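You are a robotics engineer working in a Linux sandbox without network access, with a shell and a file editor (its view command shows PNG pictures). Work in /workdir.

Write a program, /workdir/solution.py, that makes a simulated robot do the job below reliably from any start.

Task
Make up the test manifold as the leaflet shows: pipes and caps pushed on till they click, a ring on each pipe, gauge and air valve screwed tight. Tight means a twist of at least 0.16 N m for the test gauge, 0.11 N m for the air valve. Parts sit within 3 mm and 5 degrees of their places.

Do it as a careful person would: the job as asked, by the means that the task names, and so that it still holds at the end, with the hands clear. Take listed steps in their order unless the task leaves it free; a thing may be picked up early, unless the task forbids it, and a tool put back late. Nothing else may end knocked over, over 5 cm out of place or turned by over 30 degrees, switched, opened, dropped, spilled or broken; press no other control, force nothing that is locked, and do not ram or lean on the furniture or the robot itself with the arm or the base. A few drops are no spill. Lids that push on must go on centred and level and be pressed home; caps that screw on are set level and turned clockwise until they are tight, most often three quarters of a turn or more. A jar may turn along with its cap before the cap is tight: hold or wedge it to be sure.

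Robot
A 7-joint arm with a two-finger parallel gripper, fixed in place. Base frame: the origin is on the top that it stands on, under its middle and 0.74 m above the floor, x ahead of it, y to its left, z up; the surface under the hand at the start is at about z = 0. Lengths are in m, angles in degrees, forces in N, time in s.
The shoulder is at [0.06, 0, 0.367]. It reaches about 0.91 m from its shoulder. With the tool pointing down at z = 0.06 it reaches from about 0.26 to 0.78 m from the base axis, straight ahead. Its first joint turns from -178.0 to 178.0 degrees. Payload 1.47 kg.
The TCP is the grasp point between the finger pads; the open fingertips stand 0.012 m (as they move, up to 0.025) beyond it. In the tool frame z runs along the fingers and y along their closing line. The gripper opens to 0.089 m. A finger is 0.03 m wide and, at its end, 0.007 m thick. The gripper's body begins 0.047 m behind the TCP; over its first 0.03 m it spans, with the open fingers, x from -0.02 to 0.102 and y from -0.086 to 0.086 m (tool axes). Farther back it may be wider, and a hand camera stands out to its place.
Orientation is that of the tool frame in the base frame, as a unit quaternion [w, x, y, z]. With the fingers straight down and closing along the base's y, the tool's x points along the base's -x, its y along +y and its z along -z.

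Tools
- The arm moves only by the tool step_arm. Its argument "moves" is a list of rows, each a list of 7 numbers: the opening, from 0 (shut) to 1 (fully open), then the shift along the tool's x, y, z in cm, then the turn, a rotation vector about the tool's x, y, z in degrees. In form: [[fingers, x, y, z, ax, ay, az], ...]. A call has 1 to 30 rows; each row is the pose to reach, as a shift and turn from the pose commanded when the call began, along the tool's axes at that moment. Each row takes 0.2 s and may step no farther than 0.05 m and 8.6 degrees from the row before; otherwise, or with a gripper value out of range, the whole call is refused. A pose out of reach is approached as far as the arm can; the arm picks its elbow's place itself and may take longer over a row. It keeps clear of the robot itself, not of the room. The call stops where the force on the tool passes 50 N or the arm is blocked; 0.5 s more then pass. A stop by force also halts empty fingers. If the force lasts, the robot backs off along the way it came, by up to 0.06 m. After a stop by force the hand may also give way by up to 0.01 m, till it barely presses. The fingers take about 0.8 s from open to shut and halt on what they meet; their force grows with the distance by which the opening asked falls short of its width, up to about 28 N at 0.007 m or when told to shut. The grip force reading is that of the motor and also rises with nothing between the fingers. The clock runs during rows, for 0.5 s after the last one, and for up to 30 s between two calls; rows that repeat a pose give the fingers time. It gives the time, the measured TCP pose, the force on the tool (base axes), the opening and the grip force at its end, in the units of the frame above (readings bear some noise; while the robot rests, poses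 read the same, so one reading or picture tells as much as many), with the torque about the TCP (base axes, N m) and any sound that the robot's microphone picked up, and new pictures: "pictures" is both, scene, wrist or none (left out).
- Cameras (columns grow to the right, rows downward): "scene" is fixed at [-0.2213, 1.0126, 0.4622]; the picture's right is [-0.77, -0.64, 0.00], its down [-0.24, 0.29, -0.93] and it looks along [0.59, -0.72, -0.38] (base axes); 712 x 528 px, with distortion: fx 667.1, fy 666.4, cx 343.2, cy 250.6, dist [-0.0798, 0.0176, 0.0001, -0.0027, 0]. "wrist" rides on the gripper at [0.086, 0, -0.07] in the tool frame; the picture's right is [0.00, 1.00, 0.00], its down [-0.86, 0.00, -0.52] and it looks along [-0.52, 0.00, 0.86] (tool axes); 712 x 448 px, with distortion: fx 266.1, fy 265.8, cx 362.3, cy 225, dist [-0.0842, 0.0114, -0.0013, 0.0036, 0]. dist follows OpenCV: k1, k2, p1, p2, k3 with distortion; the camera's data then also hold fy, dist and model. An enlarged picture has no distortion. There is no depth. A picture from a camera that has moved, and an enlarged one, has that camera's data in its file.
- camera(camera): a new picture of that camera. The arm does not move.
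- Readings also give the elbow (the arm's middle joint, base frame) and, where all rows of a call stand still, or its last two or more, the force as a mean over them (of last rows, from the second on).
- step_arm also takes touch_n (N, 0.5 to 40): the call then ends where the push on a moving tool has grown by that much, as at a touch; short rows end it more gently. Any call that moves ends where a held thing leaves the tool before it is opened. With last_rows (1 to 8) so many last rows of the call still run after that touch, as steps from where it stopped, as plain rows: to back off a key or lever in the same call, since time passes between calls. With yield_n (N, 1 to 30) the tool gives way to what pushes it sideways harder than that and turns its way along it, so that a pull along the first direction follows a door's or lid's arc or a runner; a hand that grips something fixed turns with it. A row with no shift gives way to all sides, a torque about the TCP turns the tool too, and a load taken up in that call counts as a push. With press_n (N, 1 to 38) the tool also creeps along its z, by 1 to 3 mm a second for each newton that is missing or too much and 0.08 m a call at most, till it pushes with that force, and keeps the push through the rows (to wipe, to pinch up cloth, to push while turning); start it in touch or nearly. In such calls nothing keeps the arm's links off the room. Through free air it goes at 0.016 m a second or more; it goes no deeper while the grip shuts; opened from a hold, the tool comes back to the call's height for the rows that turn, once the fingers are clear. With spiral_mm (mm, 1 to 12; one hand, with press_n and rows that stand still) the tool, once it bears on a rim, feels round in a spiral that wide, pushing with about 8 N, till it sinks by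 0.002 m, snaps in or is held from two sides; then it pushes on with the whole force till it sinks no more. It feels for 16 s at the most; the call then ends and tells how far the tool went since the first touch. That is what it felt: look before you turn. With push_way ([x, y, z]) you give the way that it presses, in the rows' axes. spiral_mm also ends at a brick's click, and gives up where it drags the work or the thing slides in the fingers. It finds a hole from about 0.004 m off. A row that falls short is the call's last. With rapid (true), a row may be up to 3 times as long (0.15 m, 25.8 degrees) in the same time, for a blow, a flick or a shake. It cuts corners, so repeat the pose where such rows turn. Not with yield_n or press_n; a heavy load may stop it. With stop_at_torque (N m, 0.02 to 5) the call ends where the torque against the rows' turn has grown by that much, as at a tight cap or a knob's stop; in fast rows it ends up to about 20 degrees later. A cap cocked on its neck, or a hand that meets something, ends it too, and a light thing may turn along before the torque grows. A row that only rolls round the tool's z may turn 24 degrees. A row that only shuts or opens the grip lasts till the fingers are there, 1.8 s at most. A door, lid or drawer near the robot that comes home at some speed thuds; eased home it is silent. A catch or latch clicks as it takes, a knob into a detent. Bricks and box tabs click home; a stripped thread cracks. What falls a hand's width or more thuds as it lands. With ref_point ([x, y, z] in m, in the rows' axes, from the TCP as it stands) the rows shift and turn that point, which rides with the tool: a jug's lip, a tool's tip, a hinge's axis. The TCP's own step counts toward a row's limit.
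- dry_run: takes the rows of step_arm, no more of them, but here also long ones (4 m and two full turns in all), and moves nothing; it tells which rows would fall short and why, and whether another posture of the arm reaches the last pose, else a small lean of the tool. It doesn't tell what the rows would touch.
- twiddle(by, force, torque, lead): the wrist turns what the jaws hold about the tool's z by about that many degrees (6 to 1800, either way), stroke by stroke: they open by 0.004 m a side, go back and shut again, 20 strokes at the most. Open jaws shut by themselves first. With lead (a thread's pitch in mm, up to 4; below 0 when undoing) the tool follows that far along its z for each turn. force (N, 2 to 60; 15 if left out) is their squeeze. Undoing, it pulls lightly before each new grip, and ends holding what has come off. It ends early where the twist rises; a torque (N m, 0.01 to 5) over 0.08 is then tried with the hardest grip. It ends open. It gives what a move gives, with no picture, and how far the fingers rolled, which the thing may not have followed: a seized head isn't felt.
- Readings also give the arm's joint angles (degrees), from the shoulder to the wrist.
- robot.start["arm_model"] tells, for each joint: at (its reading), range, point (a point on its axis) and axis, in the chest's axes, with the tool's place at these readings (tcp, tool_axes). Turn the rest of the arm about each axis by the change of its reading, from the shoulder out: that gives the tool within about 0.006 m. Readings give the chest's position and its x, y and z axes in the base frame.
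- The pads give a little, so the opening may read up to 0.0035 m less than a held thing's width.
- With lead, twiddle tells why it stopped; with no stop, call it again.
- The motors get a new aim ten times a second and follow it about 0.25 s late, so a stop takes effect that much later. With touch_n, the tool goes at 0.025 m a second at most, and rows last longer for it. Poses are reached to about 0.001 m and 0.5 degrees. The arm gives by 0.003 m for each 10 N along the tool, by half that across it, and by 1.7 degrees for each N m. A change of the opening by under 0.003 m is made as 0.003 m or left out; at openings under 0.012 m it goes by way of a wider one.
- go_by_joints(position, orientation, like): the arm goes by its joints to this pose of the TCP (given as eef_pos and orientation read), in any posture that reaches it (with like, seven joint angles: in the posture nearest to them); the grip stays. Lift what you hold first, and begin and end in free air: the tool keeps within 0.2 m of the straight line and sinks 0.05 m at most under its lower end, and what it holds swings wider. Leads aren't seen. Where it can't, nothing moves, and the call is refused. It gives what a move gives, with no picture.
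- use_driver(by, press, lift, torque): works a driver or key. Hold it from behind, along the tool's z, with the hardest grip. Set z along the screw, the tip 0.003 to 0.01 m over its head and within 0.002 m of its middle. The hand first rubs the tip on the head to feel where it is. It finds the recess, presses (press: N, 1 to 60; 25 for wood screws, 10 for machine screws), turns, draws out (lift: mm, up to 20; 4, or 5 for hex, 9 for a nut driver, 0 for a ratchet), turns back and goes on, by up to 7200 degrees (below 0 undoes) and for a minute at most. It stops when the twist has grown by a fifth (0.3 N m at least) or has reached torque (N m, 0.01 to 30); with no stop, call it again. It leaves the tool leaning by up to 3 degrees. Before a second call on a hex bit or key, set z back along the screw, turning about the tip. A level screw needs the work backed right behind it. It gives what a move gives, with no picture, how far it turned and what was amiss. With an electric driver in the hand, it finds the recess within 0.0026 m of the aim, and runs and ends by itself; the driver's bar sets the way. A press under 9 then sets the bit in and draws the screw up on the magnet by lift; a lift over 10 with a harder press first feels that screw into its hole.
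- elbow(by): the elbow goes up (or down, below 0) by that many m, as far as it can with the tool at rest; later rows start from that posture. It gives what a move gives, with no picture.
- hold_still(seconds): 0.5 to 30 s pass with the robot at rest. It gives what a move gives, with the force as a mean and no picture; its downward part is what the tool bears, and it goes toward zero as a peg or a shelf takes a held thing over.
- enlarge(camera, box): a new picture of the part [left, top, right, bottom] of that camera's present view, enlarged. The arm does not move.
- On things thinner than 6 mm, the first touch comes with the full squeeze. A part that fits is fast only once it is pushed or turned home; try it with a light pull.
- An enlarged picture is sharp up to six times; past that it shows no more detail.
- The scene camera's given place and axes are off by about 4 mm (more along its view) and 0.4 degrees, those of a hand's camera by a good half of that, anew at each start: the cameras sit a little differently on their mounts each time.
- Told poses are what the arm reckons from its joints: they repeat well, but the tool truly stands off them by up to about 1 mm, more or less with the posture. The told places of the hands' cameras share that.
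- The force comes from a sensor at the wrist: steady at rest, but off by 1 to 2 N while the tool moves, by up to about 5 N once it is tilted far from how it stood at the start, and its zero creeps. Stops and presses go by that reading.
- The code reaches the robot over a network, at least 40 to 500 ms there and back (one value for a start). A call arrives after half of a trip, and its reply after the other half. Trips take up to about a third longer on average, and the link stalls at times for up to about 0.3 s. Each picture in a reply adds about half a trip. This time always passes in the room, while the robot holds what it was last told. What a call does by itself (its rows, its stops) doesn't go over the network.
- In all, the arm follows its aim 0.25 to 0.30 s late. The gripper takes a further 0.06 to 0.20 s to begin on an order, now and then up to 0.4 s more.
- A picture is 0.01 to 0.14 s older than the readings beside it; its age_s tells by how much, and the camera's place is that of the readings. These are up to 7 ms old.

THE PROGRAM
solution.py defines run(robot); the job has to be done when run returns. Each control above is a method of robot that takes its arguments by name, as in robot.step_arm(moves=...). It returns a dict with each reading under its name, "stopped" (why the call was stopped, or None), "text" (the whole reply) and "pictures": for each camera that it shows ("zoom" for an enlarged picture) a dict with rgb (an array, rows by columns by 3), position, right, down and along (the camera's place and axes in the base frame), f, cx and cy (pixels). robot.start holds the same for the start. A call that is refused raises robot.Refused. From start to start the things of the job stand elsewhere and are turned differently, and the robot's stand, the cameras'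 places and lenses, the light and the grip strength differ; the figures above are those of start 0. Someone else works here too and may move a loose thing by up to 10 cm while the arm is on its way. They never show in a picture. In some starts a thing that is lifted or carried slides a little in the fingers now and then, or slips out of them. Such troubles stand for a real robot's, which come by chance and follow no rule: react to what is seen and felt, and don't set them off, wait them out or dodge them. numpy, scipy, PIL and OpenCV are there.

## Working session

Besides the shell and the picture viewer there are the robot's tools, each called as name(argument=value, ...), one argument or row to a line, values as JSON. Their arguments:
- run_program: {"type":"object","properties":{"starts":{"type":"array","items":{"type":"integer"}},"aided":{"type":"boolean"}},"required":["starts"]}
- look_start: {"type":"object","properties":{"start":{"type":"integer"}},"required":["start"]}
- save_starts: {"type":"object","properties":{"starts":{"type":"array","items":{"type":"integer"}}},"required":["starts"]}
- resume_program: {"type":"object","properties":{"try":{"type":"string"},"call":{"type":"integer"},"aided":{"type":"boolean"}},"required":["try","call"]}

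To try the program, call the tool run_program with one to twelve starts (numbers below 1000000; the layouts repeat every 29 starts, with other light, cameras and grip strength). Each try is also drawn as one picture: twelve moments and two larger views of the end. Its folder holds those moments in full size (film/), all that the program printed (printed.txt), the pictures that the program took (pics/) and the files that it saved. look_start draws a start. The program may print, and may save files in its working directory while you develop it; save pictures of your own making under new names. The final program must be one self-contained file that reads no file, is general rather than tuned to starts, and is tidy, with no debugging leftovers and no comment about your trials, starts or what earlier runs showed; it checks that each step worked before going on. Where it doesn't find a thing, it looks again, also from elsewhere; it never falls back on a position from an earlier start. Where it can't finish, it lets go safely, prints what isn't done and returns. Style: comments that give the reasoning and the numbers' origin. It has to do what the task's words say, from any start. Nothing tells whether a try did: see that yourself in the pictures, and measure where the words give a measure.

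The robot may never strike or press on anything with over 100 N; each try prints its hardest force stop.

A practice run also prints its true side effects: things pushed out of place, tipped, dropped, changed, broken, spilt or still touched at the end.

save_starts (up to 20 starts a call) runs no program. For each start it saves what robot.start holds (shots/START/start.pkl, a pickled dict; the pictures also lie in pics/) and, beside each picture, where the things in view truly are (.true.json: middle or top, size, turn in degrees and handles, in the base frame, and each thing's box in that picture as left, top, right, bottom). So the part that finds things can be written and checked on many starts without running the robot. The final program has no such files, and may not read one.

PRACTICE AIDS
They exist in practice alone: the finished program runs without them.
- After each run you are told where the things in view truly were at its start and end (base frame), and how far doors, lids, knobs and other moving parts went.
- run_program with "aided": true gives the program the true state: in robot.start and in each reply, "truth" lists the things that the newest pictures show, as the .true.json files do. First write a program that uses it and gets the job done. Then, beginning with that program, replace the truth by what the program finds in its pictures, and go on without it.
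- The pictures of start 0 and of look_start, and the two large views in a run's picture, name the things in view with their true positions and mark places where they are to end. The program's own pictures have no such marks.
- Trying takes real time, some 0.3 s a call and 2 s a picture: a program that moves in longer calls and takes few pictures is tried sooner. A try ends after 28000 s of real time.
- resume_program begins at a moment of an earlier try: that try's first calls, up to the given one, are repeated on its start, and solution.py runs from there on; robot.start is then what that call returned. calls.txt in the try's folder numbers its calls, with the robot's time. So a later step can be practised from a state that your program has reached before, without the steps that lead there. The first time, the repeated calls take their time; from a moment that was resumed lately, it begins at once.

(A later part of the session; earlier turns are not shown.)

```bash
cd /workdir && ls src dev tmp runs && wc -l src/*.py && cat src/00_head.py src/10_geom.py src/20_kin.py src/30_world.py
```

```text
dev:
base.py
c1.py
data.py
dims.py
e1.py
e2.py
e3.py
e4.py
e5.py
e6.py
fake.py
layouts.py
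lib.py
view.py
vis.py

runs:
003_start0
004_start12
005_start0
006_start0
007_start7
008_start7
009_start7
010_start7
011_start11
011_start15
011_start16
011_start19
011_start5
011_start7
012_start0
012_start1
013_start10
013_start13
013_start15
013_start16
013_start2
013_start21
013_start24
013_start27
013_start4
013_start7

src:
00_head.py
10_geom.py
20_kin.py
30_world.py
35_shapes.py
40_arm.py
50_eye.py
55_fit.py
60_bench.py
70_plan.py

tmp:
a.png
a.txt
b.png
b.txt
cal.pkl
col.npy
m.png
m2.png
t1.py
t2.py
t3.py
t4.py
t5.py
t6.py
t7.py
t8.py
t9.py
   32 src/00_head.py
   90 src/10_geom.py
  130 src/20_kin.py
   79 src/30_world.py
  144 src/35_shapes.py
  203 src/40_arm.py
  154 src/50_eye.py
  164 src/55_fit.py
  102 src/60_bench.py
  184 src/70_plan.py
 1282 total
"""Make up the test manifold: gauge, air valve, red pipes, blue pipes, rings, caps.

That is the leaflet's order. The hand camera surveys the bench; each part is
measured from close by, taken with a grip that is planned together with its
fitting, measured again in the fingers, fitted by feel, and then checked.

Lengths are in m, forces in N and angles in degrees, except joint vectors (rad).
A pose is a 4 x 4 matrix in the base frame. Sizes of the parts, the board and the
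hand are measured off enlarged pictures, unless the data sheet is named.
"""
import heapq
import itertools
from collections import namedtuple
from functools import cached_property, lru_cache

import cv2
import numpy as np
from scipy.spatial.transform import Rotation
from scipy.stats import qmc

MM = 0.001
X, Y, Z = np.eye(3)


class Setback(Exception):
    """A step did not work; it may be tried again after a fresh look."""


class Slipped(Setback):
    """The part has left the fingers."""


# ---------------------------------------------------------------- geometry

def unit(v):
    v = np.asarray(v, float)
    return v / np.maximum(np.linalg.norm(v, axis=-1, keepdims=True), 1e-12)


def pose_of(axes=None, position=(0, 0, 0)):
    pose = np.eye(4)
    if axes is not None:
        pose[:3, :3] = axes
    pose[:3, 3] = position
    return pose


def shift(by):
    return pose_of(position=by)


def turn(axis, degrees, about=(0, 0, 0)):
    """The motion that turns about a line through the point `about`."""
    axes = Rotation.from_rotvec(unit(axis) * np.radians(degrees)).as_matrix()
    return pose_of(axes, np.asarray(about) - axes @ about)


def motion(twist):
    """The motion given by a rotation vector (rad) and a shift."""
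    return pose_of(Rotation.from_rotvec(twist[:3]).as_matrix(), twist[3:])


def axes_from(y, z):
    """Right-handed axes with this z, and y as near to the given one as can be."""
    z = unit(z)
    x = unit(np.cross(y, z))
    return np.stack([x, np.cross(z, x), z], axis=1)


def swing(a, b, about=(0, 0, 0)):
    """The least turn that brings direction a onto direction b."""
    axis = np.cross(a, b)
    if np.linalg.norm(axis) < 1e-9:
        axis = np.cross(a, X if abs(a[0]) < 0.9 else Y)
    return turn(axis, angle_between(a, b), about)


def inverse(pose):
    return np.linalg.inv(pose)


def apply(pose, points):
    """Points carried by a pose, or by each of a stack of poses."""
    offset = pose[:3, 3] if pose.ndim == 2 else pose[:, None, :3, 3]
    return np.asarray(points) @ np.swapaxes(pose[..., :3, :3], -1, -2) + offset


def angle_between(a, b):
    return float(np.degrees(np.arccos(np.clip(unit(a) @ unit(b), -1, 1))))


def heading(v):
    return float(np.degrees(np.arctan2(v[1], v[0])))


def bearing(degrees):
    return np.array([np.cos(np.radians(degrees)), np.sin(np.radians(degrees)), 0])


def leaning(azimuth, pitch):
    """Tool axes with the fingers down, swung by `pitch` toward the azimuth, which is
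    also the way that the hand camera faces. The closing line stays level."""
    pitch = np.radians(pitch)
    return axes_from(bearing(azimuth + 90), np.sin(pitch) * bearing(azimuth) - np.cos(pitch) * Z)


def wrap(degrees, period=360):
    return (degrees + period / 2) % period - period / 2


def flat_distance(a, b):
    return float(np.hypot(a[0] - b[0], a[1] - b[1]))


def circle(radius, z, count, phase=0):
    return np.array([radius * bearing(phase + 360 * k / count) + z * Z for k in range(count)])


def grid(xs, ys, zs):
    return np.array(list(itertools.product(xs, ys, zs)), float)


# ---------------------------------------------------------------- the robot's shape

FULL_OPENING = 0.0888
PAD_HALF_WIDTH = 15 * MM


def fingertip(opening):
    """How far the tips stand beyond the TCP: 12 mm when open (data sheet), then
    farther as they swing on 55 mm links that are parallel at an 18 mm opening."""
    return np.sqrt(0.055 ** 2 - (opening / 2 - 9 * MM) ** 2) - 30 * MM


def box_skin(xs, ys, zs, spacing):
    """Points all over the faces of a box, given by its limits."""
    ticks = [np.linspace(a, b, int(np.ceil(abs(b - a) / spacing)) + 1) for a, b in (xs, ys, zs)]
    points = grid(*ticks)
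    return points[((points == points.min(0)) | (points == points.max(0))).any(1)]


@lru_cache(maxsize=None)
def hand_balls(opening_mm):
    """The hand as balls (x, y, z, radius) in the tool frame. The pads are exact; the
    farther a piece is from them, the more it is padded."""
    inner, tip = opening_mm / 2, fingertip(opening_mm * MM) / MM
    openings = (0, 21, 53, 89)
    knuckle = (0, np.interp(opening_mm, openings, (51, 62, 74, 86)),
               np.interp(opening_mm, openings, (-41, -43, -52, -69)))
    joint = (0, inner + 32, tip - 62)
    link = np.linspace((0, inner + 15, tip - 43), joint, 4)
    pad = np.vstack([box_skin((-15, 15), (inner, inner + 7), (tip - 44, tip), 7.5),
                     grid((-8, 0, 8), [inner + 14], np.linspace(tip - 44, tip - 11, 5))])
    links = np.vstack([link - 12 * X, link, link + 12 * X, np.linspace(joint, knuckle, 4),
                       np.linspace(knuckle, (0, 50, -90), 5)])
    body = []
    for z, back, front in zip(np.linspace(-50, -150, 8), np.linspace(-19, -35, 8),
                              np.linspace(27, 35, 8)):
        layer = box_skin((back, front), (-48, 48), (z, z), 12)
        rim = (np.abs(layer[:, 1]) > 47) | (layer[:, 0] < back + 1) | (layer[:, 0] > front - 1)
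        body.append(layer[rim] if body else layer)
    fittings = np.vstack([box_skin((-55, -35), (-16, 16), (-120, -83), 20),
                          grid([0], (-11, 0, 11), [0]).repeat(4, 0)
                          + np.tile([(75, 0, -81), (96, 0, -68), (108, 0, -87), (86, 0, -101)], (3, 1)),
                          np.linspace((40, 0, -124), (78, 0, -96), 4)])
    mirror = (1, -1, 1)
    pieces = [(pad, 0), (pad * mirror, 0), (links, 4), (links * mirror, 4),
              (np.vstack(body), 5), (fittings, 6)]
    return np.vstack([np.c_[points, np.full(len(points), r)] for points, r in pieces]) * MM


class Kinematics:
    """The arm as robot.start["arm_model"] tells it. Postures come in stacks (n x 7)."""

    def __init__(self, start):
        model = start["arm_model"]
        chest = pose_of(np.array(start["chest axes"]).T, start["chest position"])
        self.at = np.radians(model["at"])
        self.low, self.high = np.radians(model["range"]).T
        self.axes = unit(np.array(model["axis"]) @ chest[:3, :3].T)
        self.points = apply(chest, model["point"])
        self.tool = chest @ pose_of(np.array(model["tool_axes"]).T, model["tcp"])
        self.shoulder = self.points[0]
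        self.cross = np.array([np.cross(np.eye(3), axis) for axis in self.axes])

        # Balls along the links: (the joint that they ride behind, centre, radius).
        _, shoulder, upper, elbow, wrist, _, flange = self.points
        forearm = wrist - self.axes[4] * ((wrist - elbow) @ self.axes[4])
        knuckle = flange - self.axes[6] * ((flange - wrist) @ self.axes[6])
        balls = [(2, p, 0.065) for p in np.linspace(shoulder, upper, 5)[1:]]
        balls += [(3, elbow, 0.08)]
        balls += [(3, p, 0.055) for p in np.linspace(forearm, wrist, 7)]
        balls += [(5, knuckle, 0.055), (5, (knuckle + flange) / 2, 0.048), (5, flange, 0.048)]
        self.ball_joint, self.ball_centre, self.ball_radius = map(np.array, zip(*balls))

    def motions(self, postures):
        """How each link has moved from the model's posture (n x 7 x 4 x 4)."""
        angle = (postures - self.at)[..., None, None]
        each = np.zeros(postures.shape + (4, 4))
        axes = np.eye(3) + np.sin(angle) * self.cross + (1 - np.cos(angle)) * (self.cross @ self.cross)
        each[..., :3, :3] = axes
        each[..., :3, 3] = self.points - (axes @ self.points[..., None])[..., 0]
        each[..., 3, 3] = 1
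        for joint in range(1, 7):
            each[:, joint] = each[:, joint - 1] @ each[:, joint]
        return each

    def tool_poses(self, postures):
        return self.motions(postures)[:, 6] @ self.tool

    def link_centres(self, postures):
        moved = self.motions(postures)[:, self.ball_joint]
        return (moved[..., :3, :3] @ self.ball_centre[..., None])[..., 0] + moved[..., :3, 3]

    def solve(self, poses, seeds, spare=6, rounds=40):
        """Damped least squares from the seeds, keeping `spare` degrees off the joint
        limits. Gives the postures and which of them reach their pose."""
        postures = np.array(seeds, float)
        low, high = self.low + np.radians(spare), self.high - np.radians(spare)
        busy = np.arange(len(postures))
        for _ in range(rounds):
            moved = self.motions(postures[busy])
            tool = moved[:, 6] @ self.tool
            twist = Rotation.from_matrix(poses[busy, :3, :3] @ np.swapaxes(tool[:, :3, :3], 1, 2))
            # A radian counts as 0.3 m, about the hand's length.
            error = np.hstack([poses[busy, :3, 3] - tool[:, :3, 3], 0.3 * twist.as_rotvec()])
            off = np.linalg.norm(error, axis=1) > 0.3 * MM
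            busy, moved, tool, error = busy[off], moved[off], tool[off], error[off]
            if not len(busy):
                break
            axes = (moved[..., :3, :3] @ self.axes[..., None])[..., 0]
            points = (moved[..., :3, :3] @ self.points[..., None])[..., 0] + moved[..., :3, 3]
            rates = np.concatenate([np.cross(axes, tool[:, None, :3, 3] - points), 0.3 * axes], 2)
            normal = np.swapaxes(rates, 1, 2) @ rates + 3e-4 * np.eye(6)
            step = (rates @ np.linalg.solve(normal, error[..., None]))[..., 0]
            step /= np.maximum(1, np.abs(step).max(1, keepdims=True) / 0.4)
            postures[busy] = np.clip(postures[busy] + step, low, high)
        reached = np.ones(len(postures), bool)
        reached[busy] = False
        return postures, reached

    def seeds(self, pose):
        """Postures to solve a pose from: the elbow up or to a side, the wrist any way round."""
        azimuth = heading(apply(pose, -0.25 * Z) - self.shoulder)
        seeds = np.radians([(azimuth - side, 0, side, 125, roll, bend, 0) for side in (0, -50, 50)
                            for roll, bend in ((0, 55), (-80, 55), (80, 55), (-140, -45), (140, -45))])
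        x_axis = np.swapaxes(self.tool_poses(seeds)[:, :3, :3], 1, 2) @ pose[:3, 0]
        seeds[:, 6] = np.arctan2(x_axis[:, 1], x_axis[:, 0])
        other_way = seeds[np.abs(seeds[:, 6]) > 2.2] * (1, 1, 1, 1, 1, 1, -1)
        return np.clip(np.vstack([seeds, other_way]), self.low, self.high)


# ---------------------------------------------------------------- keeping clear

# A box or, with a radius, a cylinder about the z of its pose.
Solid = namedtuple("Solid", "pose half radius")


def block(xs, ys, zs):
    limits = np.array([xs, ys, zs]) * MM
    return Solid(shift(limits.mean(1)), np.ptp(limits, axis=1) / 2, 0.0)


def post(x, y, diameter, zs):
    r = diameter / 2
    return block((x - r, x + r), (y - r, y + r), zs)._replace(radius=r * MM)


def placed(pose, solids):
    return [solid._replace(pose=pose @ solid.pose) for solid in solids]


def distance_to(solids, points, horizon=0.15):
    """Each point's distance from the nearest solid, up to the horizon; negative inside."""
    flat = points.reshape(-1, 3).astype(np.float32)
    nearest = np.full(len(flat), horizon, np.float32)
    low, high = flat.min(0) - horizon, flat.max(0) + horizon
    for pose, half, radius in solids:
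        extent = np.abs(pose[:3, :3]) @ half
        if (pose[:3, 3] + extent < low).any() or (pose[:3, 3] - extent > high).any():
            continue
        local = pose[:3, :3].T.astype(np.float32) @ (flat - pose[:3, 3].astype(np.float32)).T
        dx, dy, dz = np.abs(local) - (half - (radius, radius, 0)).astype(np.float32)[:, None]
        side = np.hypot(np.maximum(dx, 0), np.maximum(dy, 0)) + np.minimum(np.maximum(dx, dy), 0) - radius
        away = np.hypot(np.maximum(side, 0), np.maximum(dz, 0)) + np.minimum(np.maximum(side, dz), 0)
        nearest = np.minimum(nearest, away)
    return nearest.reshape(points.shape[:-1])


def crossings(solids, starts, end, grow=-0.3 * MM):
    """Which solids (rows) lie across the straight lines from the starts to the end. Unless
    told otherwise they are shrunk a little, so that a point on a surface is not hidden by it."""
    if not solids:
        return np.zeros((0, len(starts)), bool)
    poses, halves, radii = map(np.array, zip(*solids))
    to_solid = poses[:, :3, 3] - end
    off_line = (to_solid ** 2).sum(1)[:, None] - (to_solid @ unit(starts - end).T) ** 2
    crossed = off_line < ((halves + grow) ** 2).sum(1)[:, None]
    solid, line = np.nonzero(crossed)
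    start, way = (np.einsum("ni,nij->nj", v, poses[solid, :3, :3])
                  for v in (starts[line] - poses[solid, :3, 3], end - starts[line]))
    limits = (np.multiply.outer((-1, 1), np.maximum(halves[solid] + grow, 0)) - start) / (way + 1e-12)
    enter, leave = np.maximum(limits.min(0).max(1), 0), np.minimum(limits.max(0).min(1), 1)
    nearest = np.clip(-(start * way)[:, :2].sum(1) / ((way ** 2)[:, :2].sum(1) + 1e-12), enter, leave)
    off_axis = np.linalg.norm((start + nearest[:, None] * way)[:, :2], axis=1)
    crossed[solid, line] = (enter < leave) & ((off_axis < radii[solid] + grow) | (radii[solid] == 0))
    return crossed


def hand_solids(opening):
    """The pads, their links and the gripper's body, as they block the hand camera's view."""
    inner, tip = opening / MM / 2, fingertip(opening) / MM + 1
    finger = [block((-17, 17), (inner - 0.5, inner + 15), (tip - 46, tip)),
              block((-17, 17), (inner + 5, inner + 55), (tip - 90, tip - 36))]
    return finger + placed(turn(Z, 180), finger) + [block((-22, 31), (-52, 52), (-100, -46))]


def hand_clearance(solids, poses, opening):
    """For each tool pose, the hand's gap to the solids and its height over the bench."""
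    balls = hand_balls(round(opening / MM))
    centres = apply(poses, balls[:, :3])
    return ((distance_to(solids, centres, 0.05) - balls[:, 3]).min(-1),
            (centres[..., 2] - balls[:, 3]).min(-1))


# The robot's own stand: foot, plate, pole, and the arm's column up to the shoulder.
STAND = [post(0, 0, 210, (0, 60)), block((-145, 137), (-122, 222), (55, 101)),
         post(-100, 180, 90, (100, 1200)), post(60, 0, 130, (100, 280)),
         post(60, 0, 200, (280, 430))]
```

```bash
cd /workdir && cat src/35_shapes.py src/40_arm.py
```

```text
# ---------------------------------------------------------------- what the things look like

BLACK, BRASS, COPPER, RED, BLUE, WHITE, PLAIN = range(7)      # PLAIN: no telling colour
Piece = namedtuple("Piece", "colour corners solid")
Thing = namedtuple("Thing", "shape pose")


def at(x=0, y=0, z=0, axis=Z):
    return shift(np.array([x, y, z]) * MM) @ swing(Z, axis)


def lathe(colour, profile, pose=at(), sides=24):
    """A turned piece. The profile lists (diameter, height) in mm, from the foot round to the top."""
    corners = np.array([circle(d / 2, z, sides) for d, z in profile]) * MM
    diameters, heights = np.array(profile).T
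    solid = post(0, 0, diameters.max(), (heights.min(), heights.max()))
    return Piece(colour, apply(pose, corners), placed(pose, [solid])[0])


def rod(colour, diameter, low, high, pose=at(), sides=24):
    return lathe(colour, [(0, low), (diameter, low), (diameter, high), (0, high)], pose, sides)


def slab(colour, xs, ys, zs, pose=at()):
    solid, = placed(pose, [block(xs, ys, zs)])
    cube = np.array([circle(r * np.sqrt(2), z, 4, 45) for r, z in ((0, -1), (1, -1), (1, 1), (0, 1))])
    return Piece(colour, apply(solid.pose, cube * solid.half), solid)


class Shape:
    """Pieces, as samples along their edges and spots on their faces.

    `colour` is what gives the thing away, `fold` the least turn about z after which it
    looks the same (0: any), and `rests` lists how it may lie: (tilt about x, on what height).
    """

    def __init__(self, name, colour, pieces, spacing=2, fold=0, rests=((0, 0),)):
        self.name, self.colour, self.pieces = name, colour, pieces
        self.spacing, self.fold, self.rests = spacing * MM, fold, rests
        self.solids = [piece.solid for piece in pieces]
        self.corners = np.vstack([piece.corners.reshape(-1, 3) for piece in pieces])
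        self.middle = (self.corners.min(0) + self.corners.max(0)) / 2
        self.radius = np.linalg.norm(self.corners - self.middle, axis=1).max()
        self.width = max(2 * piece.solid.half[:2].min() for piece in pieces if piece.colour == colour)
        edges, facets = [], []
        for index, (colour, corners, _) in enumerate(pieces):
            beside = np.roll(corners, -1, 1)
            areas = np.cross(beside[1:] - corners[:-1], corners[1:] - beside[:-1])
            normals = np.pad(unit(areas), ((1, 1), (0, 0), (0, 0)))
            label = np.full(corners.shape, (index, colour, 0))
            edges += [np.stack(columns, 2).reshape(-1, 5, 3) for columns in (
                (corners, beside, normals[:-1], normals[1:], label),
                (corners[:-1], corners[1:], normals[1:-1], np.roll(normals[1:-1], 1, 1), label[1:]))]
            facets.append(np.stack((corners[:-1], beside[:-1], corners[1:], beside[1:], areas,
                                    label[1:]), 2).reshape(-1, 6, 3))

        edges = np.vstack(edges)
        lengths = np.linalg.norm(edges[:, 1] - edges[:, 0], axis=1)
        counts = np.ceil(lengths / self.spacing - 1e-6).astype(int)
        along = np.concatenate([(np.arange(n) + 0.5) / n for n in counts])[:, None]
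        start, end, left, right, label = np.swapaxes(edges.repeat(counts, 0), 0, 1)
        self.edge_points, self.edge_ways = start + along * (end - start), unit(end - start)
        self.edge_sides, self.edge_labels = np.array([left, right]), label[:, :2].astype(int)
        self.edge_sharp = (left * right).sum(1) < np.cos(np.radians(28))

        facets = np.vstack(facets)
        areas = np.cumsum(np.linalg.norm(facets[:, 4], axis=1))
        u, v, w = qmc.Halton(3, scramble=False).random(int(areas[-1] / (2 * self.spacing) ** 2)).T
        a, b, c, d, area, label = np.swapaxes(facets[np.searchsorted(areas, u * areas[-1])], 0, 1)
        v, w = v[:, None], w[:, None]
        self.spots = (1 - w) * (a + v * (b - a)) + w * (c + v * (d - c))
        self.spot_normals, self.spot_labels = unit(area), label[:, :2].astype(int)


def centre_of(thing):
    return apply(thing.pose, thing.shape.middle)


def solids_of(things):
    return [solid for shape, pose in things for solid in placed(pose, shape.solids)]


# Every part has its origin at the end that goes on first, and z along its axis.
PLANK = 18      # the thickness of the board and of both blocks
THREAD = lathe(BRASS, [(0, 0), (11.2, 0), (12.3, 1), (12.3, 12)])
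GAUGE = Shape("test gauge", BLACK, [
    THREAD, slab(BRASS, (-6.9, 6.9), (-6.9, 6.9), (12, 28)),
    lathe(BLACK, [(0, -12), (49.6, -12), (51.8, -11), (51.8, 12), (46, 12)], at(z=52, axis=-Y), 36),
    lathe(PLAIN, [(46, 12), (0, 12)], at(z=52, axis=-Y), 36)], 2, 360, [(90, 0), (-90, 0), (0, 0)])
VALVE = Shape("air valve", BRASS, [
    THREAD, rod(BRASS, 20.7, 12, 25.8, sides=6), lathe(BRASS, [(7, 25.8), (7, 38)]),
    lathe(BLACK, [(0, 38), (9.6, 38), (9.6, 48), (8, 49), (0, 49)])], 1.5, 60, [(90, 0), (0, 0)])
RED_PIPE, BLUE_PIPE = (
    Shape(name, colour, [lathe(colour, [(12, 0), (15.9, 0), (15.9, 85), (12, 85)])],
          rests=[(0, PLANK), (0, 0), (90, 0)]) for name, colour in (("red pipe", RED), ("blue pipe", BLUE)))
RING = Shape("ring", BLACK, [lathe(BLACK, [(17.4, 0), (20.4, 0), (20.4, 8.4), (17.4, 8.4), (17.4, 0)])], 1.2)
CAP = Shape("cap", BRASS, [lathe(BRASS, [(21, 3.3), (24.5, 3.3), (24.5, 23), (20.4, 27), (0, 27)]),
                           lathe(PLAIN, [(0, 0), (21, 0), (21, 3.3)])], 1.5, 0, [(0, 0), (90, 0), (180, 0)])

# The board's frame has x along the headers, away from the link pipe, and y toward HOT.
GAUGE_PORT, VALVE_PORT = (-65, 40), (-110, -40)
BARBS = [((25, 40), RED), ((115, 40), RED), ((-20, -40), BLUE), ((70, -40), BLUE)]
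PORT_TOP, SHOULDER, BARB_TOP = 70, 82, 99.6


def port(x, y):
    return [lathe(BRASS, [(22, 42), (22, PORT_TOP), (13.5, PORT_TOP)], at(x, y))]


def barb(x, y):
    return [rod(BRASS, 21.8, SHOULDER - 2, SHOULDER, at(x, y)),
            lathe(BRASS, [(11.3, SHOULDER), (11.3, 95), (9.5, BARB_TOP), (7.3, BARB_TOP)], at(x, y))]


def manifold():
    pieces = [slab(PLAIN, (-170, 170), (-80, 80), (0, 18)),
              lathe(PLAIN, [(11, -45), (11, 45)], at(-153, 0, 38, Y)),
              *port(*GAUGE_PORT), *port(*VALVE_PORT)]
    for y, clips in ((40, (-88, 140)), (-40, (-65, 120))):
        header = at(0, y, 38, X)
        pieces += [lathe(COPPER, [(28, -126), (28, 146), (20, 152), (0, 154)], header),
                   rod(BRASS, 34, -141, -126, header @ turn(Z, 30), 6)]
        for x in clips:
            pieces += [lathe(BLACK, [(31, x - 5), (31, x + 5)], header),
                       slab(BLACK, (x - 5, x + 5), (y - 24, y + 24), (18, 25))]
    for (x, y), colour in BARBS:
        pieces += [*barb(x, y), rod(BRASS, 20, 54, 76, at(x, y), 6),
                   slab(colour, (x - 4, x + 4), (y - 20, y - 15), (52, 78))]
    return pieces


MANIFOLD = Shape("manifold", COPPER, manifold(), 4, 360)

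# Things that only have to be left alone. The leaflet is an A3 sheet on a stand.
LEAFLET = Shape("leaflet", WHITE, [slab(WHITE, (-210, 210), (0, 4), (0, 299), at(y=-96) @ turn(X, -28)),
                                   slab(WHITE, (-210, 210), (-96, 96), (0, 4))], 10, 360)
GAUGE_BLOCK = Shape("gauge block", BLACK, [slab(PLAIN, (-70, 70), (-35, 35), (0, PLANK))] + [
    lathe(BLACK, [(13, PLANK), (0, PLANK)], at(x)) for x in (-40, 40)], 2, 180)
PEG_BLOCK = Shape("peg block", PLAIN, [slab(PLAIN, (-50, 50), (-55, 55), (0, PLANK))] + [
    rod(PLAIN, 11, PLANK, 34, at(x, y)) for x in (-25, 25) for y in (-30, 30)], 4, 180)
TAPE, SPOOL = (Shape(name, BLUE, [lathe(BLUE, [(outer, 0), (outer, height), (inner, height)])], 4)
               for name, outer, inner, height in (("tape roll", 116, 76, 48), ("spool", 54, 24, 16)))


# ---------------------------------------------------------------- moving

class Arm:
    """Straight moves and collision-checked joint moves.

    Rows count from the commanded pose, which the arm meets only to 0.5 mm or so.
    That pose is kept here as `aim`, so that such errors do not add up.
    """

    def __init__(self, robot, obstacles):
        self.robot = robot
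        self.obstacles = obstacles          # a function that gives the present solids
        self.kin = Kinematics(robot.start)
        self.load = None                    # balls round a held part, in the tool frame
        self.sounds = []
        self.note(robot.start)
        self.aim = self.pose
        self.opening = min(self.width, FULL_OPENING)

    def note(self, reply):
        w, x, y, z = reply["orientation"]
        self.pose = pose_of(Rotation.from_quat([x, y, z, w]).as_matrix(), reply["eef_pos"])
        self.posture = np.radians(reply["joint angles"])
        self.width = reply["grip_width"]
        self.force = np.array(reply.get("mean force", reply["contact_force"]), float)
        self.torque = np.array(reply["wrist_torque"], float)
        self.stopped = reply["stopped"]
        if reply.get("heard"):
            self.sounds.append(str(reply["heard"]))

    def check_load(self):
        """No part is thinner than 7 mm, so jaws nearer than 5 mm are empty."""
        if self.load is not None and (self.width < 5 * MM or "left the tool" in (self.stopped or "")):
            self.load = None
            raise Slipped("the part slipped out of the fingers")

    def follow(self, poses, **options):
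        """Run through the poses, a row each. Tells whether it got to the end."""
        for first in range(0, len(poses), 30):
            batch = poses[first:first + 30]
            steps = inverse(self.aim) @ np.array(batch)
            turns = Rotation.from_matrix(steps[:, :3, :3]).as_rotvec(degrees=True)
            rows = np.c_[np.full(len(batch), self.opening / FULL_OPENING), steps[:, :3, 3] * 100, turns]
            try:
                self.note(self.robot.step_arm(moves=rows.tolist(), **options))
            except self.robot.Refused as refusal:
                raise Setback(f"a move was refused: {refusal}") from None
            self.aim = self.pose if self.stopped or "press_n" in options else batch[-1]
            self.check_load()
            if self.stopped:
                return False
        return True

    def line(self, goal, speed=0.1, settle=1, **options):
        """Go straight to the goal at `speed` m/s (a row takes 0.2 s), then rest for some rows."""
        way = goal[:3, 3] - self.aim[:3, 3]
        twist = Rotation.from_matrix(goal[:3, :3] @ self.aim[:3, :3].T).as_rotvec()
        count = int(max(np.linalg.norm(way) / (0.2 * speed), np.linalg.norm(twist) / np.radians(6))) + 1
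        poses = [pose_of(Rotation.from_rotvec(twist * part).as_matrix() @ self.aim[:3, :3],
                         self.aim[:3, 3] + way * part) for part in np.arange(1, count + 1) / count]
        return self.follow(poses + [goal] * settle, **options)

    def nudge(self, by, **options):
        return self.line(shift(by) @ self.aim, **options)

    def rest(self, rows=3):
        self.follow([self.aim] * rows)

    def jaws(self, opening):
        if opening > 0:
            self.load = None
        self.opening = min(opening, FULL_OPENING)
        self.rest(2)

    # -- planning

    def clearance(self, postures, solids=None):
        """For each posture, the least gap of the links, the hand and its load to anything."""
        solids = self.obstacles() if solids is None else solids
        poses = self.kin.tool_poses(postures)
        gaps = [self.link_clearance(postures, solids),
                *hand_clearance(solids, poses, max(self.opening, self.width))]
        if self.load is not None:
            centres = apply(poses, self.load[:, :3])
            gaps.append((np.minimum(distance_to(solids, centres), centres[..., 2]) - self.load[:, 3]).min(1))
        return np.min(gaps, axis=0)

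    def link_clearance(self, postures, solids):
        """The links' gap to the solids, the bench and the hand camera. The upper arm
        (the first four balls) starts inside the column and is too high to meet anything."""
        centres, radius = self.kin.link_centres(postures), self.kin.ball_radius
        room = (np.minimum(distance_to(solids, centres), centres[..., 2]) - radius)[:, 4:].min(1)
        camera = apply(self.kin.tool_poses(postures), [(0.09, 0, -0.085)])
        own = (np.linalg.norm(centres - camera, axis=2) - radius)[:, :-3].min(1) - 0.025
        return np.minimum(room, own)

    def posture_for(self, poses, prefer=None):
        """The best posture at the first pose from which straight moves reach the
        others, with its cost; None if there is none."""
        seeds = np.vstack([self.posture, self.kin.seeds(poses[0])])
        solids = self.obstacles()
        first, cost = None, np.zeros(len(seeds))
        for pose in poses:
            postures, good = self.kin.solve(np.broadcast_to(pose, (len(seeds), 4, 4)), seeds)
            good &= self.link_clearance(postures, solids) > 5 * MM
            first = postures if first is None else first
            spare = np.minimum(postures - self.kin.low, self.kin.high - postures).min(1)
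            cost += 4 * np.maximum(0, 0.35 - spare) / len(poses)
            first, seeds, cost = first[good], postures[good], cost[good]
            if not len(seeds):
                return None
        # Best with the elbow up, the wrist not rolled over, and little way to go.
        cost += 0.3 * np.abs(first[:, 2]) + 0.25 * np.abs(first[:, 4])
        cost += 0.25 * np.abs(first - self.posture).max(1)
        if prefer is not None:
            cost += prefer(first)
        return first[np.argmin(cost)], float(cost.min())

    def raised(self, posture, height):
        """The posture after a straight lift to this height, or as near to it as the arm gets."""
        pose = self.kin.tool_poses(posture[None])[0]
        outward = (pose[:3, 3] - self.kin.shoulder) * (1, 1, 0)
        # The arm rises best 0.3 to 0.6 m from its column.
        inward = unit(outward) * np.clip(np.linalg.norm(outward), 0.3, 0.6) - outward
        way = max(0, height - pose[2, 3]) * Z + inward
        for part in (0.25, 0.5, 0.75, 1):
            found, reached = self.kin.solve((shift(way * part) @ pose)[None], posture[None])
            if not reached[0]:
                break
            posture = found[0]
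        return posture

    def route(self, goal):
        """Postures that lead to the goal by clear, straight runs of the joints."""
        solids = self.obstacles()
        start = self.posture

        def clear(a, b):
            count = int(np.abs(b - a).max() / np.radians(2.5)) + 3
            postures = np.linspace(a, b, count)
            gaps = self.clearance(postures, solids)
            places = self.kin.tool_poses(postures)[:, :3, 3]
            # 25 mm on the way; near an end that is tighter, the gap has to open from there.
            wanted = [gaps[end] - 2 * MM + 0.15 * np.linalg.norm(places - places[end], axis=1)
                      for end, posture in ((0, a), (-1, b)) if posture is start or posture is goal]
            return (gaps >= np.min(wanted + [np.full(count, 0.025)], axis=0)).all()

        def tucked(posture):
            azimuth = heading(self.kin.tool_poses(posture[None])[0, :3, 3] - self.kin.shoulder)
            return np.r_[np.radians([np.clip(azimuth, -100, 90), -10, 0, 110, 0, 80]), posture[6]]

        def detours():
            yield []
            for height in (0.16, 0.24, 0.32, 0.42):
                up, over = self.raised(start, height), self.raised(goal, height)
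                yield from ([up], [over], [up, over])
            yield from ([up, tucked(up), over], [up, tucked(over), over], [up, tucked(up), tucked(over), over])

        for via in detours():
            stops = [start] + via + [goal]
            if all(clear(a, b) for a, b in zip(stops, stops[1:])):
                return stops[1:]
        raise Setback("there is no clear way for the arm")

    def run_joints(self, goal, splits=3):
        """One straight run of the joints. The robot takes a way of its own where the tool
        would sag or stray, so such a run, like a refused one, is made in halves."""
        start = self.posture
        if np.abs(goal - start).max() < 0.005:
            return
        poses = self.kin.tool_poses(np.linspace(start, goal, 12))
        places = poses[:, :3, 3]
        sag = min(places[0, 2], places[-1, 2]) - places[:, 2].min()
        stray = np.linalg.norm(places - np.linspace(places[0], places[-1], 12), axis=1).max()
        if (sag < 0.03 and stray < 0.12) or not splits:
            x, y, z, w = Rotation.from_matrix(poses[-1, :3, :3]).as_quat().tolist()
            try:
                self.note(self.robot.go_by_joints(position=places[-1].tolist(), orientation=[w, x, y, z],
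                                                  like=np.degrees(goal).tolist()))
            except self.robot.Refused as refusal:
                if not splits:
                    raise Setback(f"a joint move was refused: {refusal}") from None
            else:
                self.aim = self.pose if self.stopped else poses[-1]
                self.check_load()
                if self.stopped:
                    raise Setback(f"a joint move ended early: {self.stopped}")
                return
        self.run_joints((start + goal) / 2, splits - 1)
        self.run_joints(goal, splits - 1)

    def travel(self, pose, posture=None):
        """Go to a pose in free air, round whatever is in the way."""
        if posture is None:
            found = self.posture_for([pose])
            if found is None:
                raise Setback("a pose is out of reach")
            posture = found[0]
        for stop in self.route(posture):
            self.run_joints(stop)
        self.line(pose)
```

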